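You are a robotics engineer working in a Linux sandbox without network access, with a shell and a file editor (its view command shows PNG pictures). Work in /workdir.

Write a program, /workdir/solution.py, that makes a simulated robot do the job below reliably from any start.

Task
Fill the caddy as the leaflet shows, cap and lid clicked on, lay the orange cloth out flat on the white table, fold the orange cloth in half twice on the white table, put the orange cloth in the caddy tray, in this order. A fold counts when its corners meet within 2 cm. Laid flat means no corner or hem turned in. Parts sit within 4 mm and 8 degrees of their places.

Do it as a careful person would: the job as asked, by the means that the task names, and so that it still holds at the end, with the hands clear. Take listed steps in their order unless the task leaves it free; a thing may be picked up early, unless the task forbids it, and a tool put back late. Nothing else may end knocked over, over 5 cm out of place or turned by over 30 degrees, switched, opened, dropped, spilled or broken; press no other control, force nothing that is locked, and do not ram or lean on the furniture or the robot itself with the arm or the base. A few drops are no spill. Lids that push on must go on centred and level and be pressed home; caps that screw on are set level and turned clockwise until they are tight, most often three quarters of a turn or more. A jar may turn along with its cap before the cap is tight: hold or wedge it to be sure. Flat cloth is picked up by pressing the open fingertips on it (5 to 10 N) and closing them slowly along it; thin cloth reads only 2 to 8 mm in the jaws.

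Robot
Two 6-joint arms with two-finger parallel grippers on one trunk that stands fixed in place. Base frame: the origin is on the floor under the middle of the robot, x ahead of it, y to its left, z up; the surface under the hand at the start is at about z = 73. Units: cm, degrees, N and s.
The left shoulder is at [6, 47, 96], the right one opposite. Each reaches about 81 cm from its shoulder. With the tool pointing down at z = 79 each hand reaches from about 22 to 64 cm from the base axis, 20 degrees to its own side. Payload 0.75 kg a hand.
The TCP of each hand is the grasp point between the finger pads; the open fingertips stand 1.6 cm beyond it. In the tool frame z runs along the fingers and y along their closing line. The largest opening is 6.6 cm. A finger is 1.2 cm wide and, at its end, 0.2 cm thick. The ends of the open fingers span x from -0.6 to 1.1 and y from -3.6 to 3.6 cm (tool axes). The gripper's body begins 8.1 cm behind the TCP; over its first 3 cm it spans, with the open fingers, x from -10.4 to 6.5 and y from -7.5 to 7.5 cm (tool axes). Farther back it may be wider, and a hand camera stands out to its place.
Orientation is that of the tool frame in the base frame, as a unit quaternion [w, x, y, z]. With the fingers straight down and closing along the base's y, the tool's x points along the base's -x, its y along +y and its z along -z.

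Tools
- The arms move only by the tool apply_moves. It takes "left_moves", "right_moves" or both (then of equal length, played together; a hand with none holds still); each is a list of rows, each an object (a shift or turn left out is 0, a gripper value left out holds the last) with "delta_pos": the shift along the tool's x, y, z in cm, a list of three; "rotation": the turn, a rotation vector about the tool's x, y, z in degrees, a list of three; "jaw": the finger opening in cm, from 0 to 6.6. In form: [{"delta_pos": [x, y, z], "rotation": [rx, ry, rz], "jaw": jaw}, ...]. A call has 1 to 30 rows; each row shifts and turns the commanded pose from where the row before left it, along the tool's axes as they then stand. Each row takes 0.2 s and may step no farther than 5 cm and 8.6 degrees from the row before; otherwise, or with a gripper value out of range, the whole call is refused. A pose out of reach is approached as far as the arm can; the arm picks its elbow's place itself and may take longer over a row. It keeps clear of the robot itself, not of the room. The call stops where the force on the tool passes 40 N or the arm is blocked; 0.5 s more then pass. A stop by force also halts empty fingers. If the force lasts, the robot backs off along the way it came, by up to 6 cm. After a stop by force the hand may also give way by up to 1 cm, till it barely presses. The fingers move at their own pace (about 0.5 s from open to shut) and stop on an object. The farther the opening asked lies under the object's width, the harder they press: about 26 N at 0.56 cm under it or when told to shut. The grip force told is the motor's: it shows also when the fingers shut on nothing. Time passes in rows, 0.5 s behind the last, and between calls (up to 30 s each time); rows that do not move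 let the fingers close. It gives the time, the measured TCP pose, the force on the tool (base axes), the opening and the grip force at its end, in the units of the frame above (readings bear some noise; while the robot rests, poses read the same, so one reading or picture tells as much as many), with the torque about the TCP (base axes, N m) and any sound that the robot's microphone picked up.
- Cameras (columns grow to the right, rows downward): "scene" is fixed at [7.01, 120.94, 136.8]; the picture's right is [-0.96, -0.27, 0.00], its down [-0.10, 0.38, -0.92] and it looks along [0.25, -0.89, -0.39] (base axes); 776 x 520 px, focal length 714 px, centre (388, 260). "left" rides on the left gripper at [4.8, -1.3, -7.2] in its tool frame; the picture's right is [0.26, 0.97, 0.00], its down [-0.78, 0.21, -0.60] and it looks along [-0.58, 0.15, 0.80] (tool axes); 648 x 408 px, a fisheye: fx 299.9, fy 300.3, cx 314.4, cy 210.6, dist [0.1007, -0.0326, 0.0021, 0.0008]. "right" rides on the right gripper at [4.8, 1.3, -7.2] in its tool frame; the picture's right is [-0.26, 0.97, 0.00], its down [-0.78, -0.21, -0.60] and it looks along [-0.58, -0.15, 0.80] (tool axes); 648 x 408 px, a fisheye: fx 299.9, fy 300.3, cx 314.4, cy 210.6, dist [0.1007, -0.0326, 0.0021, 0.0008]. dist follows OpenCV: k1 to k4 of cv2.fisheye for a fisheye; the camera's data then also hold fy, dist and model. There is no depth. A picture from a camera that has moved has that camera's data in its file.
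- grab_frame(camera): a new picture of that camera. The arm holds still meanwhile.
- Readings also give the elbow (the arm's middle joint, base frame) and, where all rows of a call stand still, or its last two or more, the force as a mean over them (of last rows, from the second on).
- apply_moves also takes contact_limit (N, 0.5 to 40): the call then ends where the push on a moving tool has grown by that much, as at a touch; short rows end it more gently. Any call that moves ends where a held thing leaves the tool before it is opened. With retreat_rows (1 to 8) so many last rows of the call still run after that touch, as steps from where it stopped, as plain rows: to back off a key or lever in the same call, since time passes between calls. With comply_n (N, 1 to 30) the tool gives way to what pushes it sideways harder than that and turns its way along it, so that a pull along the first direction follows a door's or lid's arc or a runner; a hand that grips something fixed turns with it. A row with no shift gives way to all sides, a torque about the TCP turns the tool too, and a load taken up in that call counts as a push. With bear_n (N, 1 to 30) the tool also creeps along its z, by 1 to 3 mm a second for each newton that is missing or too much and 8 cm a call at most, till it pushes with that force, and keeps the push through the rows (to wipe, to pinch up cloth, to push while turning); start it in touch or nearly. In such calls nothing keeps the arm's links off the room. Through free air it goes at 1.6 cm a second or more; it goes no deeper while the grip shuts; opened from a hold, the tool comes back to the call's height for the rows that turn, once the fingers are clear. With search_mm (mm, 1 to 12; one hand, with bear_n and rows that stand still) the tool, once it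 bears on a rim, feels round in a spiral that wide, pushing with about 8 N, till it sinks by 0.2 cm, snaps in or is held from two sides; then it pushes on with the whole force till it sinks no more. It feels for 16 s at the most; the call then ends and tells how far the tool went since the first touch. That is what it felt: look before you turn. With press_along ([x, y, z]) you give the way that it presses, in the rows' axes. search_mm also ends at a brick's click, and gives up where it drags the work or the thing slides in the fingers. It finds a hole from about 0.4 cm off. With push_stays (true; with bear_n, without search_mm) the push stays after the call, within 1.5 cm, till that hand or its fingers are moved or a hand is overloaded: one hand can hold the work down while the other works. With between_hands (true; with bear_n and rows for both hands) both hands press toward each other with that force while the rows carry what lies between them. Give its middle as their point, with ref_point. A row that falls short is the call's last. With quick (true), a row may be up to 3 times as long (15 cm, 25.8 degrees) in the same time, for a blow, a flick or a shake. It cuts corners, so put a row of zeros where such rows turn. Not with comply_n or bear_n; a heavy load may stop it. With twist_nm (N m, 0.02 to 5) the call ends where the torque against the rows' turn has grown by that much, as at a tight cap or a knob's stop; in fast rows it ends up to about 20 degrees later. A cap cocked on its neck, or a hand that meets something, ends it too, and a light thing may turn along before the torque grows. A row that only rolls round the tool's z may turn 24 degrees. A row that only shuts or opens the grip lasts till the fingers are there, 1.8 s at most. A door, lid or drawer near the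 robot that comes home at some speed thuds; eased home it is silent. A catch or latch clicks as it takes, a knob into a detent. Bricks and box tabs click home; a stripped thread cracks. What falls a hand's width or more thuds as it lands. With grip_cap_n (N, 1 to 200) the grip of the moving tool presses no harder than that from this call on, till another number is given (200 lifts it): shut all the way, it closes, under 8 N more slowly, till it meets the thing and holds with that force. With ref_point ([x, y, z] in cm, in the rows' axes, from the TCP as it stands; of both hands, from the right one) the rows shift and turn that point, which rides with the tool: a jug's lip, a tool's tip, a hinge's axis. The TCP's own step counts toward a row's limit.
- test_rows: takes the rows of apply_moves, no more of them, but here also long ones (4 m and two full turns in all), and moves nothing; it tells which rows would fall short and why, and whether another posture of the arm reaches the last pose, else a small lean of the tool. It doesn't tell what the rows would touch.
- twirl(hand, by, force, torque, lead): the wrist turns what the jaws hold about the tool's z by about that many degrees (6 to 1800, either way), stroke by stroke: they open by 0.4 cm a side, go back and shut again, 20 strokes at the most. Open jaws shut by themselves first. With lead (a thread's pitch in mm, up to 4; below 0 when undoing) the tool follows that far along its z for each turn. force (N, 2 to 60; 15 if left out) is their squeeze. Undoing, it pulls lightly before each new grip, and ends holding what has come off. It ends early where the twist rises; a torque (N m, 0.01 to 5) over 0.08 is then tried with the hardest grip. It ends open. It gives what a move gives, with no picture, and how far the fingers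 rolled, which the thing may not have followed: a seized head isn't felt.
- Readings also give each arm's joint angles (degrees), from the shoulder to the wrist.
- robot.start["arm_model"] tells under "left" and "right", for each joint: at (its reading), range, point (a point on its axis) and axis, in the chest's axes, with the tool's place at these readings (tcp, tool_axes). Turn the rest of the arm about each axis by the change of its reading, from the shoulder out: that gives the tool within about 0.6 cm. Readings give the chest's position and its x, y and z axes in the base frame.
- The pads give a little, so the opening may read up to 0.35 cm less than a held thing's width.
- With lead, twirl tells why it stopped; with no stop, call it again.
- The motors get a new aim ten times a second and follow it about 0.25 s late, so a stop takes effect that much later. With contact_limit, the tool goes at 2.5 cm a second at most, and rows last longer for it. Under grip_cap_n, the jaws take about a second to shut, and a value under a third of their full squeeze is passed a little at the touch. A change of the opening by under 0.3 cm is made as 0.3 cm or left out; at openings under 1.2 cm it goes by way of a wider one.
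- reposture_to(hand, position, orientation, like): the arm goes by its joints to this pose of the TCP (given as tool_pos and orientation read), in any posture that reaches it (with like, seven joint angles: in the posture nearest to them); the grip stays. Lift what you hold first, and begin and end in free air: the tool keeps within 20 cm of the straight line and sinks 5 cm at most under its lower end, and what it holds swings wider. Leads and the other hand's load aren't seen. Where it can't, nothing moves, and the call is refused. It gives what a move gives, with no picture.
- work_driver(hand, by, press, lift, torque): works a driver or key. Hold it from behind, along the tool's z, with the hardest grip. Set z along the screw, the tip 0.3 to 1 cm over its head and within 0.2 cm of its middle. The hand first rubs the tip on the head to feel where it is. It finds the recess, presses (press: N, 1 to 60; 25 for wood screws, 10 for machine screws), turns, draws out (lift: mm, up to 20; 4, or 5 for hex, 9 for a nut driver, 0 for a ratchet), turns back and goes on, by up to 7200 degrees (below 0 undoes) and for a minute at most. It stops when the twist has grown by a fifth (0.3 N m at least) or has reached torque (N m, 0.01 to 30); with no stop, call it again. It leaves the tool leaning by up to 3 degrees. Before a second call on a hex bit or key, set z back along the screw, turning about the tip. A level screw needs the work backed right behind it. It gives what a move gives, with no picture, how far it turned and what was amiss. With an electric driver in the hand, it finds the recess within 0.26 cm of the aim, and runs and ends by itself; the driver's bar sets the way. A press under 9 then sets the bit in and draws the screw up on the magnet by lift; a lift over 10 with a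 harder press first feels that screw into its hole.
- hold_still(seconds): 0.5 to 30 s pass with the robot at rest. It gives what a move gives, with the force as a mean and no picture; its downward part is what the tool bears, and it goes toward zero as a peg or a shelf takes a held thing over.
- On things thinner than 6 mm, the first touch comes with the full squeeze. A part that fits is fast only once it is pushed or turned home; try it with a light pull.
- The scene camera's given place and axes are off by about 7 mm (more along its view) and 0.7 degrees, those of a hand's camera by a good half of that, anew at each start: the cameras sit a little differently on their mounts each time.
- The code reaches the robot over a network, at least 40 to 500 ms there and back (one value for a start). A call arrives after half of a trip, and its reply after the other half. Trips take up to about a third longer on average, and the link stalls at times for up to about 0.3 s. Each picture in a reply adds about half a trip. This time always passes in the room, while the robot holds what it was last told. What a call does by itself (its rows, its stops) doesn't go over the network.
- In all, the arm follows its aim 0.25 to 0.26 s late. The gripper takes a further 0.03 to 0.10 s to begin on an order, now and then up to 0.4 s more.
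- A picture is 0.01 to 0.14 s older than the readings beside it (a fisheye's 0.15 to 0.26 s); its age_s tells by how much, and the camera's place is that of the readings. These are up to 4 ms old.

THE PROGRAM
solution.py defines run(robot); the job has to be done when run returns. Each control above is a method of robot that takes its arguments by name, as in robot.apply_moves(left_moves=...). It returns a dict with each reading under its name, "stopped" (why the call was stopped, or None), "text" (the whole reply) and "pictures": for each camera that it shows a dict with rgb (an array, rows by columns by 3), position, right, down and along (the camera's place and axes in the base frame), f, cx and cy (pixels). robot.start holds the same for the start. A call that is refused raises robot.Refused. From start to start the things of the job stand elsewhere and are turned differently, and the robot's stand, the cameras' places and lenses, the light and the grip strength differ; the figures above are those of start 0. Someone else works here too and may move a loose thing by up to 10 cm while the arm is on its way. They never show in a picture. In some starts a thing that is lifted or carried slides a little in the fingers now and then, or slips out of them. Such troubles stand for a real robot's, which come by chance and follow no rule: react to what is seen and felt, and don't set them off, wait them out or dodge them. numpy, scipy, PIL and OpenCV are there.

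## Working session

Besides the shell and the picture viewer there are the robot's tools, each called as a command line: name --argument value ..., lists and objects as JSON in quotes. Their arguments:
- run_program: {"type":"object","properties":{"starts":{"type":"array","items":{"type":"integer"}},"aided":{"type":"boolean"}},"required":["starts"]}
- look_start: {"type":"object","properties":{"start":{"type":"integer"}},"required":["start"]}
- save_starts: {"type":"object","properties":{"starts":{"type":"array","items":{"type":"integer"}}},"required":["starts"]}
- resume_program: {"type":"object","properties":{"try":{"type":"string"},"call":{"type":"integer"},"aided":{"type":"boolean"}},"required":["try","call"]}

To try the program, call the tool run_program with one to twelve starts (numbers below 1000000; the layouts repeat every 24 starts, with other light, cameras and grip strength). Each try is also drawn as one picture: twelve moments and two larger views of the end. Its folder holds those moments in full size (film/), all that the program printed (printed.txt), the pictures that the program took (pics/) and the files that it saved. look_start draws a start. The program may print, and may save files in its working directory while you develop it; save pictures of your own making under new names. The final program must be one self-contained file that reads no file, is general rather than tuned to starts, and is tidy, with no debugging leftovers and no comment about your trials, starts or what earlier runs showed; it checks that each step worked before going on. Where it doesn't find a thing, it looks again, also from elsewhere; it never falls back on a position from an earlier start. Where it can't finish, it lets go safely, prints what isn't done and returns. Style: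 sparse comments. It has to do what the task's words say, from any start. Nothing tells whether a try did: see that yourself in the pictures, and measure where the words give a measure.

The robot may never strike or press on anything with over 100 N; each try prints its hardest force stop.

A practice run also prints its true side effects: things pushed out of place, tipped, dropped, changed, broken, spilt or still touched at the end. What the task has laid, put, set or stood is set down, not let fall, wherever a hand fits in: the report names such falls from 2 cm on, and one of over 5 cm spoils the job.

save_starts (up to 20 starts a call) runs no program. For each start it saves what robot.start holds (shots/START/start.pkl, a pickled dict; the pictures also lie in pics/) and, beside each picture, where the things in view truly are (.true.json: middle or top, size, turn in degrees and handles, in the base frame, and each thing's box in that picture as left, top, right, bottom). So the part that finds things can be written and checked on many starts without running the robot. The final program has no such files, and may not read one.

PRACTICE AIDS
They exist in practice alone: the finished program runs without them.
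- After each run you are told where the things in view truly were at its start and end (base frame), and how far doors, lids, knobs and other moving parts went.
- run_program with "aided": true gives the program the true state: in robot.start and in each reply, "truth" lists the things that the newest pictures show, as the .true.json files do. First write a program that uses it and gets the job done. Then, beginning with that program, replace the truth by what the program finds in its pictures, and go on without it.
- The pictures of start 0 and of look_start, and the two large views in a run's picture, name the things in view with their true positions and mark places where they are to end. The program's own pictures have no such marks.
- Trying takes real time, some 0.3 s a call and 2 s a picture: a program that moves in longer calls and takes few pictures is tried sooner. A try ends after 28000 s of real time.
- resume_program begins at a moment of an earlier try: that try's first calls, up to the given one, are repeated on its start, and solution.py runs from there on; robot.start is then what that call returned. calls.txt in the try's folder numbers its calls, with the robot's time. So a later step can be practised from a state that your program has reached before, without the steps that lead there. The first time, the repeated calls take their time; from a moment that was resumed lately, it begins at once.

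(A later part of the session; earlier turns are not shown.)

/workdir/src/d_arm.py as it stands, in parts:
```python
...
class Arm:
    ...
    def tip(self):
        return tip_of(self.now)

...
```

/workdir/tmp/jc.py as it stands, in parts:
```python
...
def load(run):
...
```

View /workdir/tmp/m.png

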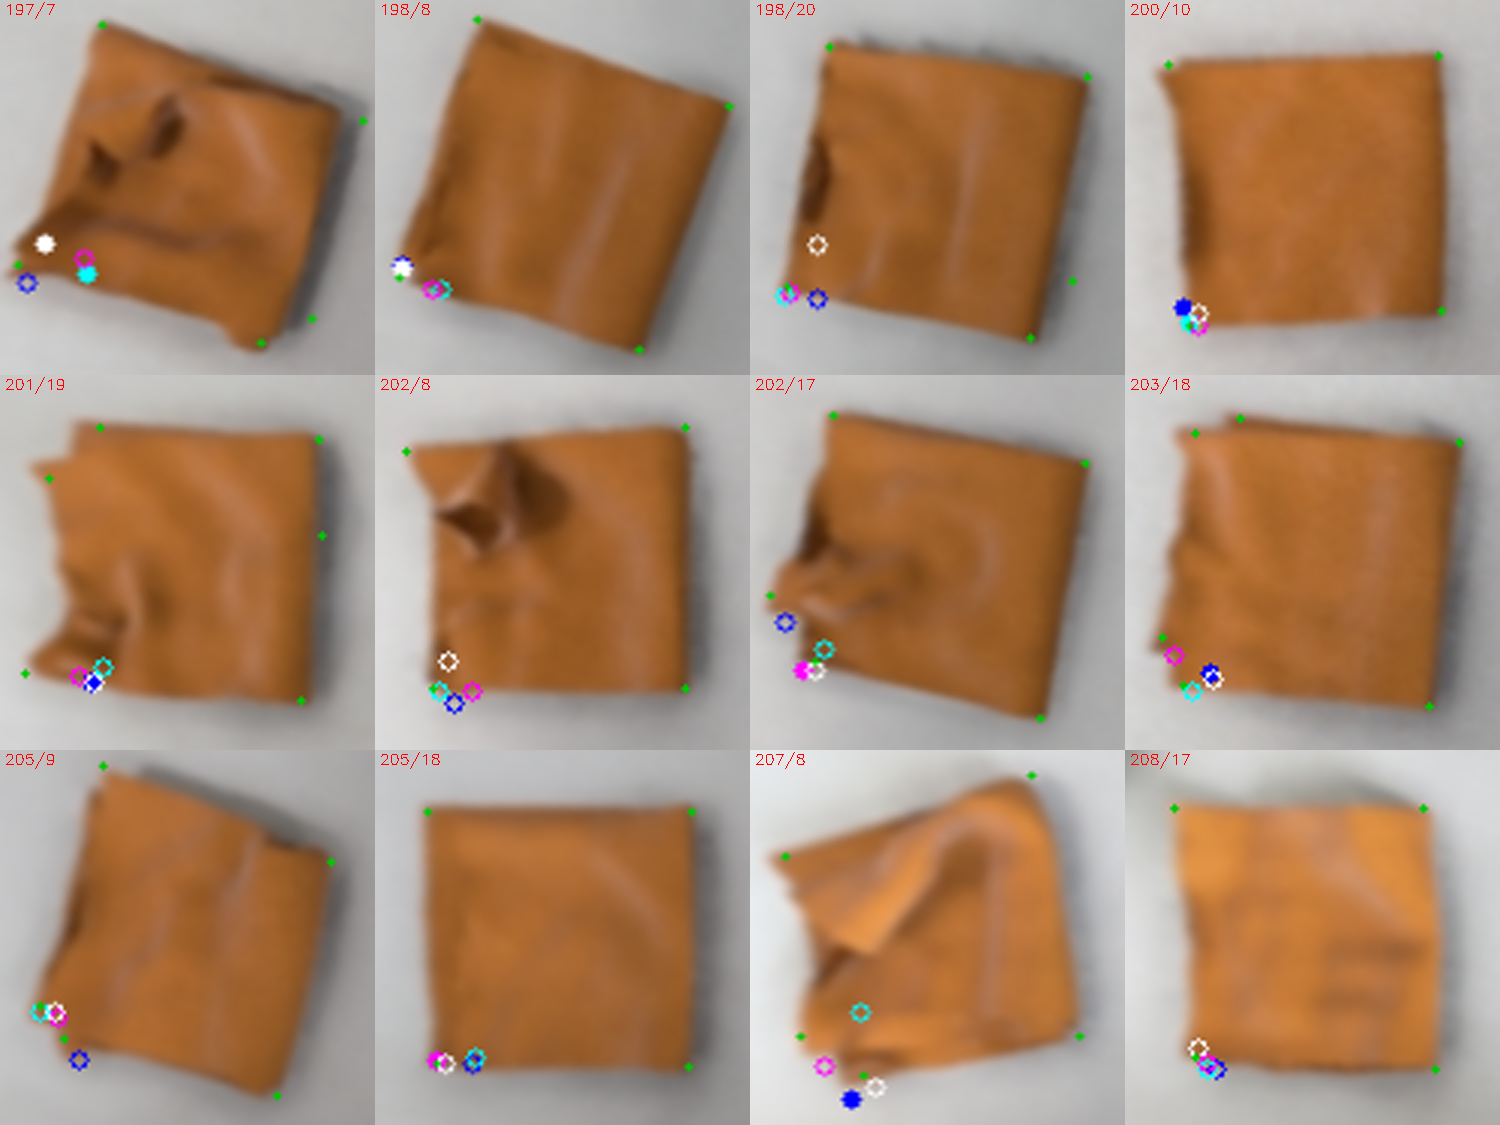

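```bash
cd /workdir && cat > tmp/lg.py <<'E'
import sys,pickle,numpy as np
from scipy.spatial.transform import Rotation as Ro
np.set_printoptions(precision=1,suppress=True,linewidth=200)
for a in sys.argv[1:]:
    d,r=a.split(':'); lo,hi=map(int,r.split('-')); f=open('runs/%s/log.pkl'%d,'rb'); print(d)
    while 1:
        try: n,name,kw,rep,t=pickle.load(f)
        except EOFError: break
        if lo<=n<=hi and 'right_tool_pos' in rep and name!='grab_frame':
            w,x,y,z=rep['right_orientation']; R=Ro.from_quat([x,y,z,w]).as_matrix(); tip=np.array(rep['right_tool_pos'])+1.6*R[:,2]
            print(n,len(kw.get('right_moves',[])),kw.get('bear_n'),'tip',tip.round(2).tolist(),'tilt',np.degrees(R[:2,2]),'F',np.array(rep['right_force']),'gap',rep['right_finger_gap'],(rep['stopped'] or '')[:150])
E
python tmp/lg.py 062_start198:588-594 062_start200:328-336 062_start201:521-528 062_start205:520-528; grep -n "Hem r 0" runs/062_start208/notes.txt | tail -1; sed -n 1,200p src/b_view.py | grep -n "class\|def " ; ls runs/062_start198/pics | tail -12
```

```text
062_start198
589 1 None tip [32.74, -3.53, 75.84] tilt [-0.3  7.2] F [ 0.2 -0.7  1.2] gap 3.89 
590 5 None tip [32.68, -4.01, 73.25] tilt [0.  6.2] F [ 0.2 -0.8  5.7] gap 3.89 
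591 4 14 tip [32.7, -3.97, 73.24] tilt [0.3 6.3] F [-2.9 -5.3 17. ] gap 3.96 
593 11 14.0 tip [33.42, -1.05, 73.25] tilt [0.9 9.6] F [-3.1 -5.1 15.4] gap 0.26 
594 13 None tip [46.31, -5.24, 82.16] tilt [-2.3  8.7] F [-5.7 -4.7 -0.4] gap 0.26 
062_start200
328 9 None tip [33.77, -4.76, 80.06] tilt [-1.9  7.2] F [-0.5  0.4  1.4] gap 4.51 
330 1 None tip [33.87, -4.65, 76.14] tilt [-2.   6.8] F [-1.  -0.3  0.8] gap 4.19 
331 6 None tip [34.79, -5.05, 73.49] tilt [-1.8  6.4] F [-4.4 -6.8  5.3] gap 4.22 
332 4 14 tip [34.8, -5.0, 73.48] tilt [-1.8  6.5] F [ -9.3 -12.2  19.6] gap 4.32 
334 12 14.0 tip [34.98, -5.16, 73.5] tilt [-2.4  7.2] F [-0.4 -2.   4.5] gap 3.04 stopped in row 3 (right hand): the force on the tool passed its limit at 40 N (the readings are from after the stop); the commanded pose is now the me
335 9 14.0 tip [35.9, -2.52, 73.52] tilt [-1.1 12.2] F [-2.1 -5.9 14.7] gap 0.29 
336 12 None tip [47.78, -7.58, 82.62] tilt [-1.9 10.4] F [-5.5 -4.3 -0.2] gap 0.19 
062_start201
521 10 None tip [33.58, -4.42, 79.7] tilt [-1.9  8.1] F [0.7 1.  1.5] gap 4.5 
523 1 None tip [33.66, -4.37, 75.84] tilt [-1.8  7.9] F [-0.3  0.6  0.7] gap 4.2 
524 5 None tip [33.48, -4.87, 73.48] tilt [-2.3  6.5] F [-2.  -0.5 10.9] gap 4.21 
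525 4 14 tip [33.48, -4.85, 73.47] tilt [-2.3  6.7] F [-3.7 -2.8 15.8] gap 4.24 
527 12 14.0 tip [34.55, -2.14, 73.51] tilt [-1.2 10.8] F [-2.3 -7.2 14.7] gap 0.96 
528 13 None tip [47.07, -6.28, 82.26] tilt [-2.6 10.1] F [-5.1 -4.9 -0.1] gap 0.89 
062_start205
520 9 None tip [34.17, -4.07, 80.04] tilt [1.6 6.9] F [0.2 0.6 1.6] gap 4.49 
522 1 None tip [34.05, -3.79, 75.9] tilt [1. 6.] F [-1.7 -4.2  1.6] gap 4.18 
523 5 None tip [34.18, -4.19, 73.31] tilt [0.4 5.6] F [-2.4 -2.8  1.3] gap 4.18 
524 4 14 tip [34.21, -4.15, 73.13] tilt [0.5 5.7] F [ -9.2 -12.8  21.7] gap 4.32 
526 12 14.0 tip [34.24, -4.43, 73.08] tilt [0.  5.3] F [-1.  -2.2  5.5] gap 3.47 stopped in row 2 (right hand): the force on the tool passed its limit at 40 N (the readings are from after the stop); the commanded pose is now the me
527 10 14.0 tip [35.16, -1.62, 73.03] tilt [ 0.9 10.3] F [-2.7 -5.7 13.2] gap 0.85 
528 13 None tip [47.51, -6.6, 82.18] tilt [1.2 8. ] F [-5.7 -4.6  0.3] gap 0.78 
199:470   Hem r 0 corner [26.9 -5.2] off [1.4 3.1 0.4] yaw 0 skew 0 pitch 0 op 4.3 depth 3.21 inset 7.01 level 0.03 margin 0.75 GAP 0.99
9:class View:
12:    def __init__(self, picture):
33:    def tint(self, colour):
41:    def mask(self, colour):
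46:    def image_of(self, local):
51:    def pixels(self, points):
54:    def rays(self, pixels):
60:    def on_level(self, pixels, z):
64:    def sees(self, pixels):
68:def sample(image, pixels, mode=cv2.INTER_LINEAR):
77:def segment(a, b, step):
85:def arc(centre, radius, start=0.0, end=2 * math.pi, n=48):
90:def normals_of(pairs):
95:def nearest_edges(image, pixels, normals, signs, reach, least):
109:def fit_edges(image, edges, x, prior, reaches, least):
637_right.json
637_right.png
638_left.json
638_left.png
641_right.json
641_right.png
643_right.json
643_right.png
647_right.json
647_right.png
659_right.json
659_right.png
```

```bash
cd /workdir && python tmp/mr.py 4 0.6 - 062_start198:591 062_start200:332 062_start201:525 062_start205:524 062_start198:595 062_start200:337 062_start201:529 062_start205:529 062_start198:603 062_start200:345 062_start201:537 062_start205:537; ls runs/062_start200/pics | tail -22 | grep png | tr '\n' ' '
```

```text
338_right.png 340_right.png 343_left.png 356_left.png 358_left.png 360_right.png 370_right.png 373_right.png 375_right.png 379_right.png 392_right.png 
```

View /workdir/tmp/m.png

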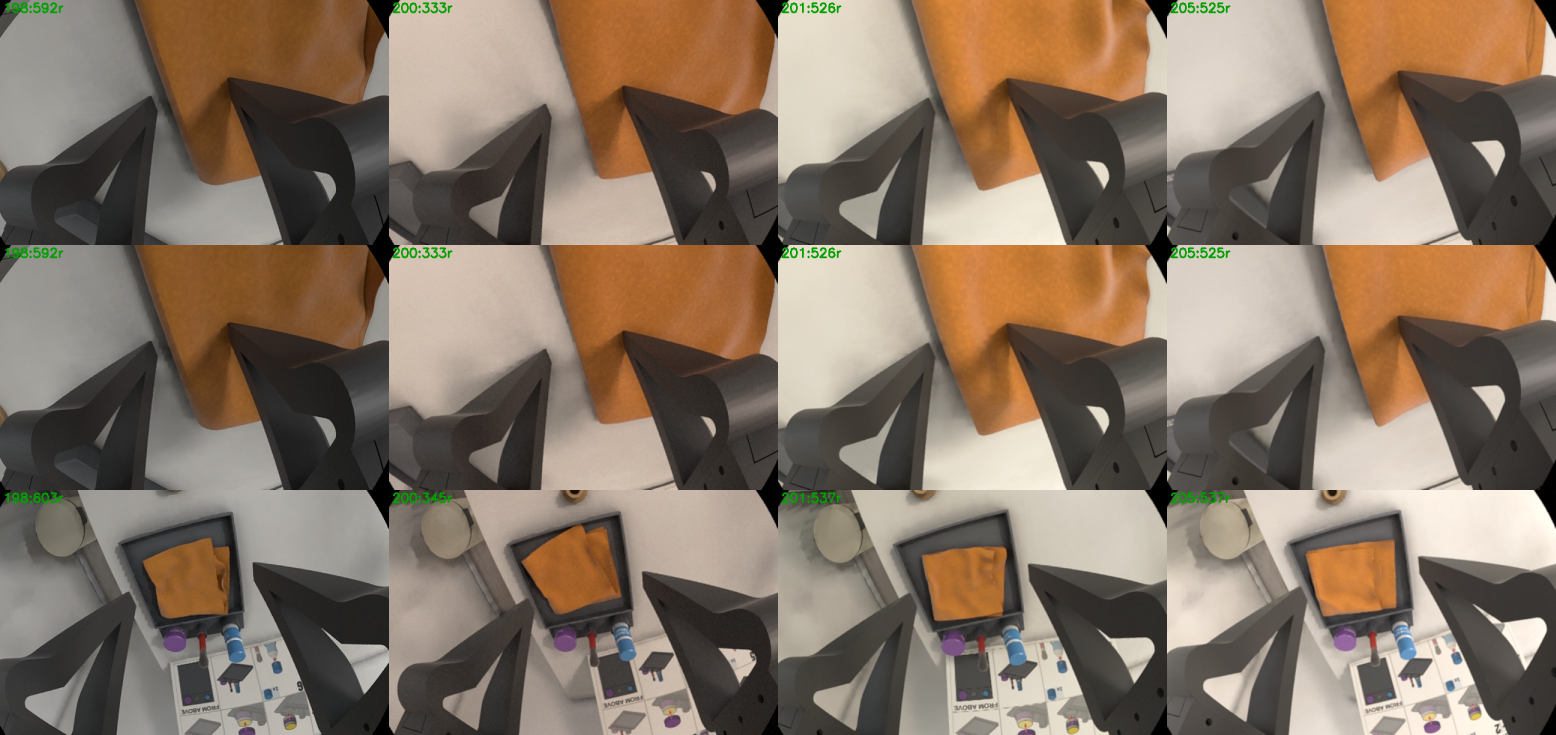

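```bash
cd /workdir; python - <<'E'
import glob,re
for d in sorted(glob.glob('runs/062_start*')):
    out=[]
    for l in open(d+'/notes.txt'):
        w=l.split()
        if len(w)<2:
            if w and w[0]=='SHAKE': out.append('S')
            continue
        if w[1]=='SURVEY': out.append(' %s'%w[4][1:] if w[4][0]=='0' else ' 1.0')
        if w[1] in('Hem','Pinch') and w[2]=='l' and w[3]=='0': out.append(w[1][0])
        if w[1]=='taut': out.append('%d'%float(w[2]))
        if w[1] in('FOLD1','FOLD2'): out.append('<%s>'%w[1][-1])
    print(d[-3:],''.join(out))
E
```

```text
197  .31P26 .64H22 .93 .98H<1> .48 .48H<2> .28 .28P9 .3P17 .44P15 .74H19 .81P19 .9 .88H24 1.0 1.0H<1> .54 .54
198  .24P17 .75H24 1.0 1.0H<1> .51 .51H<2> .27 .27 .27 .28P14 .39P35 .62H23 .98 .98H24 1.0 1.0H<1> .52 .52H<2> .26 .27 .26
199  .32S .28P25 .51P18 .77H23 .99 .99H<1> .49P20 .51P19 .35P23 .34P22 .31P30 .24P26 .61P16 .63H26 .21P13 .33
200  .22P .23P23 .48P18 .74P18 .98 .98H<1> .51 .51H<2> .27 .27 .27
201  .21P .23H30 .56P19 .83H22 1.0 1.0H<1> .44 .44P21 .53P23 .24P12 .24P25 .41P18 .73H25 1.0 1.0H<1> .53 .53H<2> .27 .27 .28
202  .24P25 .44P18 .78H22 .99 .99H<1> .5 .5H<2> .26 .26P18 .34P26 .62H24 1.0 1.0H<1> .51 .51H<2> .26 .27 .27 .27P15 .38P26 .42
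203  .26P12 .71H24 .99 1.0H<1> .53P24 .52P19 .33P23 .29P18 .26P21 .28P24 .52P14 .66H24 1.0 1.0H<1> .52 .52H<2> .27 .28 .29 .29
204  .27SP .3P20 .4P20 .77P16 .31P21 .39P26 .39P16 .35P27 .41P20 .71P15 .62P20 .96 .96H24 1.0 1.0H<1> .41 .41P22 .53P21 .54
205  .31P32 .6P20 .8H24 .99 .99H<1> .48 .48H<2> .25 .25 .26 .26P14 .67H24 1.0 1.0H<1> .51 .51H<2> .26 .27 .28
207  .24P29 .53P18 .8H24 .99 .99H<1> .48 .48H<2> .25 .26SP .21P12 .22P13 .26P17 .67P21 .81H21 .95 .95
208  .24S .39P23 .38P20 .56P19 .84H24 .99 1.0H<1> .5 .5P21 .3P20 .7H22 .99 .98H<1> .5 .49H<2> .25 .25 .25
213  .23S .23SH .34P23 .52P17 .5P22 .88H23 1.0 1.0H<1> .43P19 .54P19 .45P9 .41P19 .5P18 .83H21 1.0 1.0H<1> .54
```

```bash
cd /workdir && sed -n 1,60p runs/062_start204/notes.txt | cut -c1-200 | grep -v "^  *File\|^    [a-z~]" | head -50; grep -l "LOST" runs/*/notes.txt | tr '\n' ' '; echo; grep -l "SEATED" runs/*/notes.txt | wc -l; cat src/c_models.py
```

```text
caddy [ 50.89 -25.17] 0.34 0.96 [ 0.   0.3  0.1  2.   0.6 -1.2  0.4  0.1  0.3 -0.7 -2.9 -0.8] 0.14
13   pick right tin [ 34. -35.  77. -37.   6.  -5.] seen [-0.17  0.14 -0.02]
     close 0.86 [ 0.05 -0.01 -0.  ] miss [ 0.06 -0.12 -0.3 ]
     gap 4.25 [ 0.61 -0.    3.74] [-0.14  0.   -0.99]
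  bring tin yaw 21.71 pitch 8.05
21 STOP stopped in row 4 (right hand): the held thing left the tool; the commanded pose is now the
21   LOST tin [ 40.31 -33.89  81.84]
Traceback (most recent call last):
<run_path>.Trouble: the tin was not found

ROOM 30.2 -15.65 45.0
37 SURVEY 1 area 0.27 open 0.26 [47.2  5.9 73.7 52.1  1.4 73.1 64.2 -5.7 73.1 62.7  6.2 76.8] [ 6.7 12.2 12.6 14.  15.8 20.6]  t 134
  SHAKE
44   Pinch l 0 corner [48.1  5.9] off [ 0.4 -0.6  0.4] yaw -16 skew 0 pitch 16 op 4.0 GAP 0.41
50 SURVEY 2 area 0.3 open 0.30 [42.2 18.4 74.2 40.2  3.7 73.2 47.6 -6.4 73.  43.6  1.8 73.1] [ 3.9  9.1 12.5 14.9 16.7 25.4]  t 295
58   Pinch l 0 corner [42.  18.8] off [ 0.4 -1.3  0.4] yaw 50 skew 30 pitch 0 op 4.0 GAP 0.33
58   Pinch r 0 corner [51.7 -8.4] off [0.5 0.4 0.8] yaw -5 skew 0 pitch 12 op 4.0 GAP 0.18
62    taut 20.16 L [ 35.8  13.7 102.1] 0.33 R [ 36.5  -7.  102.4] 0.18 | 
63    hang L [25.8 12.1 86.1] 0.30 R [26.4 -7.2 86. ] 0.18 | 
65    laid L [55.3 12.8 73.8] 0.30 R [56.3 -6.3 73.9] 0.18 | 
69 SURVEY 3 area 0.4 open 0.39 [63.3 17.  73.9 43.2  9.2 73.1 54.  -9.6 73.5 49.8  2.5 73.1] [ 9.4 12.8 19.8 21.6 21.7 28.2]  t 583
78   Pinch l 0 corner [43.3  9.6] off [ 0.1 -0.6  0.1] yaw 117 skew 0 pitch 0 op 4.0 GAP 0.22
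78   Pinch r 0 corner [59.9 -9.5] off [ 1.  -0.1  1. ] yaw 29 skew 0 pitch 24 op 4.0 GAP 0.15
81    taut 20.88 L [ 35.9  14.5 102.4] 0.22 R [ 36.6  -7.  102.2] 0.15 | 
82    hang L [25.7 13.  86.3] 0.22 R [26.4 -7.2 85.6] 0.15 | 
84    laid L [55.6 13.9 73.4] 0.22 R [56.5 -6.5 74. ] 0.15 | 
89 SURVEY 4 area 0.77 open 0.73 [ 32.8  15.6  73.1  53.5  15.5  73.3  51.9 -10.6  74.   34.3  -7.5  73.2] [17.9 20.7 23.1 26.2 30.  32.4]  t 808
98   Pinch l 0 corner [56.4 15.8] off [ 0.4 -0.7  0.2] yaw -88 skew 0 pitch 0 op 4.0 GAP 0.22
98   Pinch r 0 corner [32.9 15.9] off [0.6 0.5 1.2] yaw -103 skew -15 pitch -32 op 4.0 GAP 0.22
99 STOP stopped in row 4 (left hand): the held thing left the tool; the commanded pose is now the 
99    taut 16.9 L [52.7 13.8 80.3] 0.04 R [36.4 13.5 81. ] 0.18 | 
108 SURVEY 5 area 0.31 open 0.29 [ 51.2  -7.6  73.3  37.5 -13.5  74.2  42.8  -2.7  73.8  45.4 -12.7  73.2] [ 7.7  8.   9.7 10.3 12.  14.9]  t 1004
116   Pinch l 0 corner [42.6  1.8] off [ 0.4 -0.8  0.5] yaw -71 skew 60 pitch 32 op 4.0 GAP 0.3
116   Pinch r 0 corner [ 49.4 -15.4] off [-0.2  0.9  0.6] yaw 72 skew 15 pitch 4 op 4.0 GAP 0.18
123    taut 21.2 L [ 36.6  14.9 102. ] 0.30 R [ 36.1  -6.9 102.2] 0.18 | 
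124    hang L [26.6 13.4 85.9] 0.30 R [26.2 -6.9 85.7] 0.18 | 
126    laid L [56.3 14.  73.8] 0.30 R [55.6 -6.  73.8] 0.15 | 
134 SURVEY 6 area 0.39 open 0.37 [51.6 -3.2 73.1 46.9 -0.2 76.6 58.6 14.5 73.9 42.3 13.7 74.3] [ 6.6 14.8 16.3 19.  19.1 19.3]  t 1301
142    chew L [58.3 15.6 73.2] 0.22 R [52.4 -3.2 74. ] 0.44 | 
143   Pinch l 0 corner [57.8 18.6] off [ 1.3 -0.2  0.2] yaw -6 skew 0 pitch 4 op 4.0 GAP 0.22
143   Pinch r 0 corner [49.9 -6.7] off [0.3 0.7 1. ] yaw 92 skew -15 pitch 24 op 4.0 GAP 0.44
148    taut 26.16 L [ 36.7  22.2 101.9] 0.22 R [ 36.5  -4.6 102.4] 0.44 | 
149    hang L [26.4 18.3 85.8] 0.18 R [26.  -6.8 86. ] 0.44 | 
151    laid L [56.3 21.5 73.3] 0.22 R [56.8 -3.9 74.1] 0.44 | 
156 SURVEY 7 area 0.39 open 0.37 [58.1 -1.7 73.1 44.9  8.6 73.9 57.2 22.3 75.7 41.2  8.5 73.1] [ 3.8 16.8 18.5 19.7 21.3 24.2]  t 1561
164 STOP stopped in row 8 (right hand): the held thing left the tool; the commanded pose is now the
165   Pinch l 0 corner [41.7  8.9] off [ 0.8 -0.7  0.2] yaw -43 skew 0 pitch 0 op 4.0 GAP 0.26
165   Pinch r 0 corner [59.4 -5. ] off [1.6 2.  1.2] yaw 67 skew 0 pitch 36 op 4.0 GAP 0.22
167    taut 16.55 L [ 36.7  10.4 102. ] 0.26 R [ 36.6  -6.7 102.3] 0.22 | 
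runs/029_start16/notes.txt runs/029_start17/notes.txt runs/029_start2/notes.txt runs/030_start4/notes.txt runs/042_start101/notes.txt runs/042_start109/notes.txt runs/054_start118/notes.txt runs/062_start204/notes.txt 
45


# ---------------------------------------------------------------- the hand as its camera sees it

PAD = vec(0.33, 0.0, 1.66)
BLADE = [(0.83, 0, 1.66), (0.83, 0.22, 1.66), (-0.16, 0, 1.66), (-0.16, 0.22, 1.66), (1.48, 1.55, -1.5),
         (-1.81, 0.46, -3), (2.06, 2.72, -4.3), (2.06, 0.8, -4.3), (-3, 0.9, -6.4), (0, 0.9, -7), (0, 3, -7)]
KNUCKLE = [(x, y, z) for y in (0.6, 2.9) for x, z in
           ((2.1, -4.3), (2.6, -4.4), (2.9, -4.75), (3.0, -5.2), (2.9, -5.6), (2.1, -8), (1, -7.5), (1.3, -4.8))]


class Mount:
    """Where a hand's camera sits in the tool frame, measured on the fingers in its picture."""

    def __init__(self, side):
        s = 1 if side == 'left' else -1
        self.told_p = vec(4.84, -1.27 * s, -7.25)
        self.told_R = turn([0, 0, -14.94 * s]) @ np.array([[0, -0.8013, -0.5982], [1, 0, 0], [0, -0.5982, 0.8013]])
        self.told_R = Rotation.from_matrix(self.told_R).as_matrix()
        self.p, self.R, self.share = self.told_p, self.told_R, 0.6

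    def measure(self, view, gap):
        pairs, signs = [], []
        for s in (-1, 1):
            a, a2, b, _, d, c = (np.array(BLADE[:6]) + [0, gap / 2, 0]) * [1, s, 1]
            for piece in (segment(a, b, 0.1)[1:-1], segment(b, c, 0.25)[1:], segment(d, a2, 0.18)[:-1]):
                pairs.append(piece)
                signs += [-s] * len(piece)
        pairs, signs = np.concatenate(pairs), np.array(signs)

        def place(x):
            return view.image_of((pairs - self.told_p - x[:3]) @ (turn(x[3:]) @ self.told_R))

        def contrast(x):
            q = place(x)
            n = 3 * normals_of(q) * signs[:, None]
            return np.clip(sample(shade, q[:, 0] + n) - sample(shade, q[:, 0] - n), -0.2, 0.8).mean()

        shade, span = np.log(view.grey + 8), np.arange(-1.0, 1.01, 0.1)
        first = max((vec(dx, dy, dz, 0, 0, 0) for dx in span for dy in span for dz in (-0.5, 0, 0.5)), key=contrast)
        x, share, _ = fit_edges(view.grey, lambda x: (signs, place), first, (np.zeros(6), [0.3] * 6), (8, 5, 3, 2), 8)
        if share > self.share:
            self.p, self.R, self.share = self.told_p + x[:3], turn(x[3:]) @ self.told_R, share

    def fingers(self, view, gap):
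        mask = np.zeros(view.grey.shape, np.uint8)
        for s in (-1, 1):
            for body in (BLADE, KNUCKLE):
                corners = (np.array(body) + [0, gap / 2, 0]) * [1, s, 1]
                points = (corners[:, None] + corners[None]).reshape(-1, 3) / 2
                cv2.fillConvexPoly(mask, cv2.convexHull(np.int32(view.image_of((points - self.p) @ self.R))), 1)
        return cv2.dilate(mask, np.ones((7, 7), np.uint8)) > 0


# ---------------------------------------------------------------- the caddy (origin: under the tray's middle)

FAR = 24


class Caddy:
    HALF, WALL, HEIGHT, FLOOR, END = 9.43, 0.45, 2.17, 0.5, 15.18
    SOCKETS = {'tin': (12.28, -5.8, 2.23, 2.67, 1.7), 'brush': (12.28, 0.0, 0.68, 1.12, 3.6),
               'spray': (12.28, 5.97, 1.62, 2.05, 3.6)}

    def __init__(self, xy=(0, 0), yaw=0.0):
        self.origin, self.R = at(xy, TABLE), turn([0, 0, yaw])
        h, i = self.HALF, self.HALF - self.WALL
        self.boxes = [((-h, -h, 0), (h, h, self.FLOOR), 0.36), ((h, -h, 0), (self.END, h, self.FLOOR), 0.3)]
        for lo, hi in (((-h, -h), (-i, h)), ((i, -h), (h, h)), ((-h, -h), (h, -i)), ((-h, i), (h, h))):
            self.boxes.append(((*lo, 0), (*hi, self.HEIGHT), 0.42))
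        pieces = []
        for half in (h, i):
            corners = [(-half, -half), (half, -half), (half, half), (-half, half)]
            pieces += [segment(at(corners[k - 1], self.HEIGHT), at(corners[k], self.HEIGHT), 0.45) for k in range(4)]
        plate = [(h, -h), (self.END, -h), (self.END, h), (h, h)]
        pieces += [segment(at(plate[k], self.FLOOR), at(plate[k + 1], self.FLOOR), 0.45) for k in range(3)]
        foot = [(self.END, h), (-h, h), (-h, -h), (self.END, -h)]
        pieces += [segment(at(foot[k], 0.02), at(foot[k + 1], 0.02), 0.45) for k in range(3)]
        for x, y, inner, outer, top in self.SOCKETS.values():
            pieces += [arc(vec(x, y, top), r, n=int(16 + 12 * r)) for r in (inner, outer)]
        self.pairs = np.concatenate(pieces)

    @property
    def yaw(self):
        return heading(self.R[:, 0])

    def world(self, points):
        return self.origin + np.asarray(points, float) @ self.R.T

    def local(self, points):
        return (np.asarray(points, float) - self.origin) @ self.R

    def place_of(self, part, height):
        return self.world([*self.SOCKETS[part.socket][:2], height])

    def cast(self, eye, rays):
        """Range and rough brightness of what each ray meets."""
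        far, shade = np.full(len(rays), 1e3), np.ones(len(rays))

        def meet(t, valid, value):
            nearer = valid & (t > 0) & (t < far)
            far[nearer] = t[nearer]
            shade[nearer] = np.broadcast_to(value, t.shape)[nearer]

        rays = np.where(np.abs(rays) < 1e-9, 1e-9, rays)
        for lo, hi, top_shade in self.boxes:
            a, b = (np.array(lo) - eye) / rays, (np.array(hi) - eye) / rays
            enter = np.minimum(a, b)
            meet(enter.max(1), enter.max(1) < np.maximum(a, b).min(1), np.where(enter.argmax(1) == 2, top_shade, 0.2))
        for x, y, inner, outer, top in self.SOCKETS.values():
            o, d = eye[:2] - (x, y), rays[:, :2]
            t = (top - eye[2]) / rays[:, 2]
            r = np.linalg.norm(o + d * t[:, None], axis=1)
            meet(t, (r > inner) & (r < outer), 0.42)
            dd, od = (d * d).sum(1), d @ o
            for radius, sign in ((outer, -1), (inner, 1)):
                root = od ** 2 - dd * (o @ o - radius ** 2)
                t = (-od + sign * np.sqrt(np.abs(root))) / dd
                z = eye[2] + t * rays[:, 2]
                meet(t, (root > 0) & (z > 0) & (z < top), 0.2)
        return far, shade

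    def edges_seen(self, view):
        """Indices of the edge points in view, and whether each gets brighter or darker along its normal."""
        q = view.pixels(self.world(self.pairs))
        eye, n = self.local(view.p), normals_of(q)
        to_points = self.pairs[:, 0] - eye
        reach = np.linalg.norm(to_points, axis=1)
        shown = (self.cast(eye, to_points / reach[:, None])[0] > reach - 0.15) & view.sees(q[:, 0])
        before, after = (self.cast(eye, view.rays(q[:, 0] + s * n) @ self.R)[1] for s in (-1.0, 1.0))
        keep = np.flatnonzero(shown & (np.abs(after - before) > np.where(reach < FAR, 0.1, 0.4)))
        return keep, np.sign(after - before)[keep]

    def locate(self, view, slack, tilt=1.0, guesses=1):
        """Moves the view's pose till the caddy's edges fit.

        Gives the share of the edge points that fit, and their number.
        """
        R0, p0, pivot = view.R, view.p, view.reading[0]
        points = self.world(self.pairs)

        def placed(x):
            E = turn(x[3:])
            return E @ R0, pivot + E @ (p0 - pivot) + x[:3]

        def image(x, keep):
            R, p = placed(x)
            return view.image_of((points[keep] - p) @ R)

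        def edges(x):
            view.R, view.p = placed(x)
            keep, signs = self.edges_seen(view)
            return signs, lambda x: image(x, keep)

        keep, signs = (a[::2] for a in self.edges_seen(view))
        if len(keep) < 20:
            return 0.0, 0
        shade = np.log(view.grey + 10)
        slopes = np.dstack([np.clip(cv2.Sobel(shade, -1, *d) / 4, -0.15, 0.15) for d in ((1, 0), (0, 1))])
        slopes = cv2.GaussianBlur(slopes * view.clear[..., None], (0, 0), 0.8)
        span = np.arange(-slack, slack + 0.01, max(0.08, slack / 16))
        shifts = np.stack(np.meshgrid(span, span), -1).reshape(-1, 2)
        tips = [(0, 0)] + [tuple(tilt * toward(a)) for a in range(0, 360, 60) if guesses > 1]
        starts = []
        for tip in tips:
            for dz in np.linspace(-0.5, 0.5, 3) * slack:
                for spin in np.linspace(-2, 2, 3 if tilt < 2 else 5) * tilt:
                    x = vec(0, 0, dz, *tip, spin)
                    q = image(x, keep)
                    drift = np.stack([(image(x + 0.1 * e, keep) - q)[:, 0] / 0.1 for e in np.eye(6)[:2]])
                    met = sample(slopes, q[:, 0] + np.tensordot(shifts, drift, 1), cv2.INTER_NEAREST)
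                    score = (met * (normals_of(q) * signs[:, None])).sum((1, 2))
                    starts.append((score.max(), x + np.r_[shifts[score.argmax()], 0, 0, 0, 0]))
        starts = [x for _, x in sorted(starts, key=lambda s: -s[0])[:guesses + 1]] + [np.zeros(6)]
        spread, root = vec(slack, slack, 0.6 * slack, tilt, tilt, tilt), np.sqrt(view.grey)
        fits = [fit_edges(root, edges, x, (np.zeros(6), spread), (7, 5, 4, 3, 2, 2), 0.15) for x in starts]
        x, share, count = max(fits, key=lambda fit: fit[2] - 2.5 * norm(fit[0] / spread) ** 2)
        view.R, view.p = placed(x)
        return share, count

    def seen_in(self, view, slack, tilt, guesses=1):
        """The caddy where a view shows it, or None if it is not near its place."""
        R, p, seen = view.R, view.p, Caddy(self.origin, self.yaw)
        share, count = seen.locate(view, slack, tilt, guesses)
        E = R @ view.R.T
        seen.origin, seen.R, seen.share, seen.count = p + E @ (seen.origin - view.p), E @ seen.R, share, count
        view.R, view.p = R, p
        return seen if share > 0.45 and count > 50 else None

    @classmethod
    def guess(cls, view):
        """The dark oblong on the light table that looks most like the caddy."""
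        cell = 0.5
        grid = np.stack(np.meshgrid(np.arange(15, 85, cell), np.arange(-75, 60, cell), indexing='ij'), -1)
        px = view.pixels(np.dstack([grid, np.full(grid.shape[:2], TABLE + 1.5)]))
        dark = np.where(sample(view.hsv[..., 2], px) < 0.52, 1.0, -1.0) * view.sees(px)
        offsets = np.stack(np.meshgrid(*[np.arange(-22, 22.1, cell)] * 2, indexing='ij'), -1)
        middle, best = vec((cls.END - cls.HALF) / 2, 0), (-1e9, None)
        for yaw in range(-40, 41, 8):
            spin = turn([0, 0, yaw])[:2, :2]
            outside = (np.abs(offsets @ spin - middle) - vec((cls.END + cls.HALF) / 2, cls.HALF)).max(-1)
            score = cv2.filter2D(dark, -1, (outside < 0) - 2.0 * ((outside > 0.5) & (outside < 3)),
                                 borderType=cv2.BORDER_CONSTANT)
            if score.max() > best[0]:
                best = (score.max(), (grid.reshape(-1, 2)[score.argmax()], yaw))
        return cls(*best[1])


# ---------------------------------------------------------------- the round parts

def frame_along(axis):
    side = unit(np.cross(vec(0.1, 1, 0), axis))
    return np.column_stack([side, np.cross(axis, side), axis])


class Part:
    """A round part, known by its coloured bands: (colour, radius, from, to, coloured on top too)."""

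    def __init__(self, name, radius, height, grip, bands, socket, entry, seat, foot=0.0, hidden=0.0):
        """grip: the fingertips' height on it; entry and seat: its height as it enters its place, and in it."""
        self.name, self.radius, self.height, self.grip, self.bands = name, radius, height, grip, bands
        self.socket, self.entry, self.seat, self.foot, self.hidden = socket, entry, seat, foot, hidden
        self.opening = min(6.6, 2 * radius + 2.6)
        self.base, self.placed = None, False

    def shown(self, hidden):
        return [(colour, r, max(low, hidden), high, solid) for colour, r, low, high, solid in self.bands]

    def balls(self):
        r = max(self.radius, 0.9)
        if self.height < 2 * r:
            return [(*(self.base + at((r - 0.6) * toward(a), self.height - 0.6)), 0.7) for a in range(0, 360, 30)]
        return [(*(self.base + z * UP), r) for z in np.linspace(r, self.height - 0.7 * r, 8)]

    def hide(self, view, base, axis, low=0.0):
        ends = [arc(z * UP, self.radius + 0.15, n=16)[:, 0] for z in np.linspace(low, self.height, 4)]
        hull = cv2.convexHull(np.int32(view.pixels(base + np.concatenate(ends) @ frame_along(axis).T)))
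        view.clear = view.clear & (cv2.fillConvexPoly(np.zeros(view.grey.shape, np.uint8), hull, 1) == 0)

    @staticmethod
    def outline(band, base, axis, eye):
        _, r, low, high, solid = band
        F = frame_along(axis)
        eye = (eye - base) @ F
        mid, half = math.atan2(eye[1], eye[0]), math.acos(min(1.0, r / max(norm(eye[:2]), 1e-6)))
        sides = [[vec(r * math.cos(a), r * math.sin(a), z) for z in (low, high)] for a in (mid + half, mid - half)]
        n = int(8 + 8 * r)
        pieces = [arc(low * UP, r, mid - half, mid + half, n)]
        if high > low:
            pieces.append(segment(*sides[0], 0.25))
        pieces.append(arc(high * UP, r, mid + half, mid - half + 2 * math.pi * solid, n + n // 2 * solid))
        if high > low:
            pieces.append(segment(*sides[1][::-1], 0.25))
        return np.concatenate(pieces)

    def drawn(self, view, band, base, axis):
        return view.pixels(base + self.outline(band, base, axis, view.p) @ frame_along(axis).T)

    def match(self, view, mask, base, axis=UP, band=None):
        """Pixels where the colour is as foreseen, and pixels where it is or should be."""
        q = self.drawn(view, band or self.shown(self.hidden)[0], base, axis)[:, 0]
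        pad = int(3 + 0.15 * np.ptp(q, axis=0).min())
        lo = np.maximum(q.min(0).astype(int) - pad, 0)
        hi = np.minimum(q.max(0).astype(int) + pad + 1, mask.shape[::-1])
        if (hi - lo).min() < 2:
            return 0, 0
        window = np.s_[lo[1]:hi[1], lo[0]:hi[0]]
        shape = np.zeros(mask[window].shape, np.uint8)
        cv2.fillPoly(shape, [np.int32((q - lo) * 8)], 1, 8, 3)
        around = (cv2.dilate(shape, np.ones((2 * pad + 1,) * 2, np.uint8)) > 0) & view.clear[window]
        return int((mask[window] & around & (shape > 0)).sum()), int(((mask[window] | (shape > 0)) & around).sum())

    def fit(self, view, base, axis, spread, frame=np.eye(3), bands=None):
        """Fits the part near a given pose. spread: how far it may shift and turn about the frame's axes.

        Gives its base, its axis and the share of its outline that fits.
        """
        bands, spread = bands or self.shown(self.hidden), np.asarray(spread, float)
        middle = (bands[0][2] + bands[0][3]) / 2
        pivot, rows = base + middle * axis, view.grey.shape[0]
        mask = view.mask(bands[0][0])

        def placed(x):
            new_axis = turn(frame @ x[3:]) @ axis
            return pivot + frame @ x[:3] - middle * new_axis, new_axis

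        def overlap(x):
            both, either = self.match(view, mask, *placed(x), bands[0])
            return both / (either + 20) - 0.004 * ((x / spread) ** 2).sum()

        def edges(x):
            at_base, at_axis = placed(x)
            pairs = [self.outline(band, at_base, at_axis, view.p) for band in bands]
            layer = np.concatenate([np.full(len(p), k * rows) for k, p in enumerate(pairs)])
            pairs = np.concatenate(pairs)

            def image(x):
                b, a = placed(x)
                return view.pixels(b + pairs @ frame_along(a).T)

            keep = view.sees(image(x)[:, 0])
            return np.ones(keep.sum()), lambda x: (image(x) + layer[:, None, None] * vec(0, 1))[keep]

        x = np.zeros(6)
        best = overlap(x)
        for size in (1.0, 0.5, 0.25, 0.12):
            for _ in range(5):
                steps = [x + s * size * spread * e for e in np.eye(6)[spread > 0.11] for s in (-1, 1)]
                scores = [overlap(step) for step in steps]
                if max(scores) <= best:
                    break
                best, x = max(scores), steps[int(np.argmax(scores))]
        layers = []
        for band in bands:
            tint = view.tint(band[0])
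            shown = tint[view.mask(band[0])] if band[0] in COLOURS else np.zeros(0)
            layers.append(np.tanh(tint / (0.6 * np.median(shown) if len(shown) > 30 else 0.3)))
        x, share, count = fit_edges(np.vstack(layers), edges, x, (np.zeros(6), spread), (8, 6, 4, 3, 2), 0.06)
        return *placed(x), share if count >= 12 else 0.0

    def find(self, views, allowed):
        """Where the part stands on the table, by all views together, or None."""
        colour, r, low, high, _ = self.shown(self.hidden)[0]
        masks = [view.mask(colour) & view.clear for view in views]
        best = (0.0, None)
        for view, mask in zip(views, masks):
            joined = cv2.morphologyEx(mask.view(np.uint8), cv2.MORPH_CLOSE, np.ones((3, 3), np.uint8))
            _, _, stats, middles = cv2.connectedComponentsWithStats(joined)
            for area, middle in zip(stats[1:, 4], middles[1:]):
                base = at(view.on_level(middle, TABLE + self.foot + (low + high) / 2), TABLE + self.foot)
                if area < 25 or not allowed(base):
                    continue
                base, _, share = self.fit(view, base, UP, [0.8, 0.8, 0.1, 0.1, 0.1, 0.1])
                both, either = self.match(view, mask, base)
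                score = both / (either + 40) * (0.5 + share)
                if score < 0.45:
                    continue
                for other, other_mask in zip(views, masks):
                    if other is not view:
                        near = [self.match(other, other_mask, base + 0.7 * vec(i, j, 0))
                                for i in (-1, 0, 1) for j in (-1, 0, 1)]
                        both, either = max(near, key=lambda m: m[0] / (m[1] + 40))
                        score += 0.5 * (both - 0.35 * either) / (either + 100)
                if score > max(best[0], 0.45):
                    best = (score, base)
        return best[1]


def make_parts():
    """The parts in the leaflet's order."""
    return [Part('tin', 2.15, 3.7, 1.9, [('yellow', 1.94, 3.7, 3.7, True), ('purple', 2.29, 1.3, 2.95, False)], 'tin', 1.7, 0.55),
            Part('lid', 2.4, 1.3, 0.35, [('purple', 2.4, 0.0, 1.3, True)], 'tin', 4.25, 3.45),
            Part('brush', 0.65, 11.0, 4.6, [('red', 0.68, 0.1, 6.97, False)], 'brush', 3.6, 0.55, foot=0.6, hidden=1.8),
            Part('spray', 1.55, 9.6, 4.4, [('blue', 1.67, 3.78, 6.9, False)], 'spray', 3.6, 0.55),
            Part('cap', 1.5, 3.0, 0.9, [('blue', 1.5, 0.0, 3.0, True)], 'spray', 10.15, 7.9)]
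```

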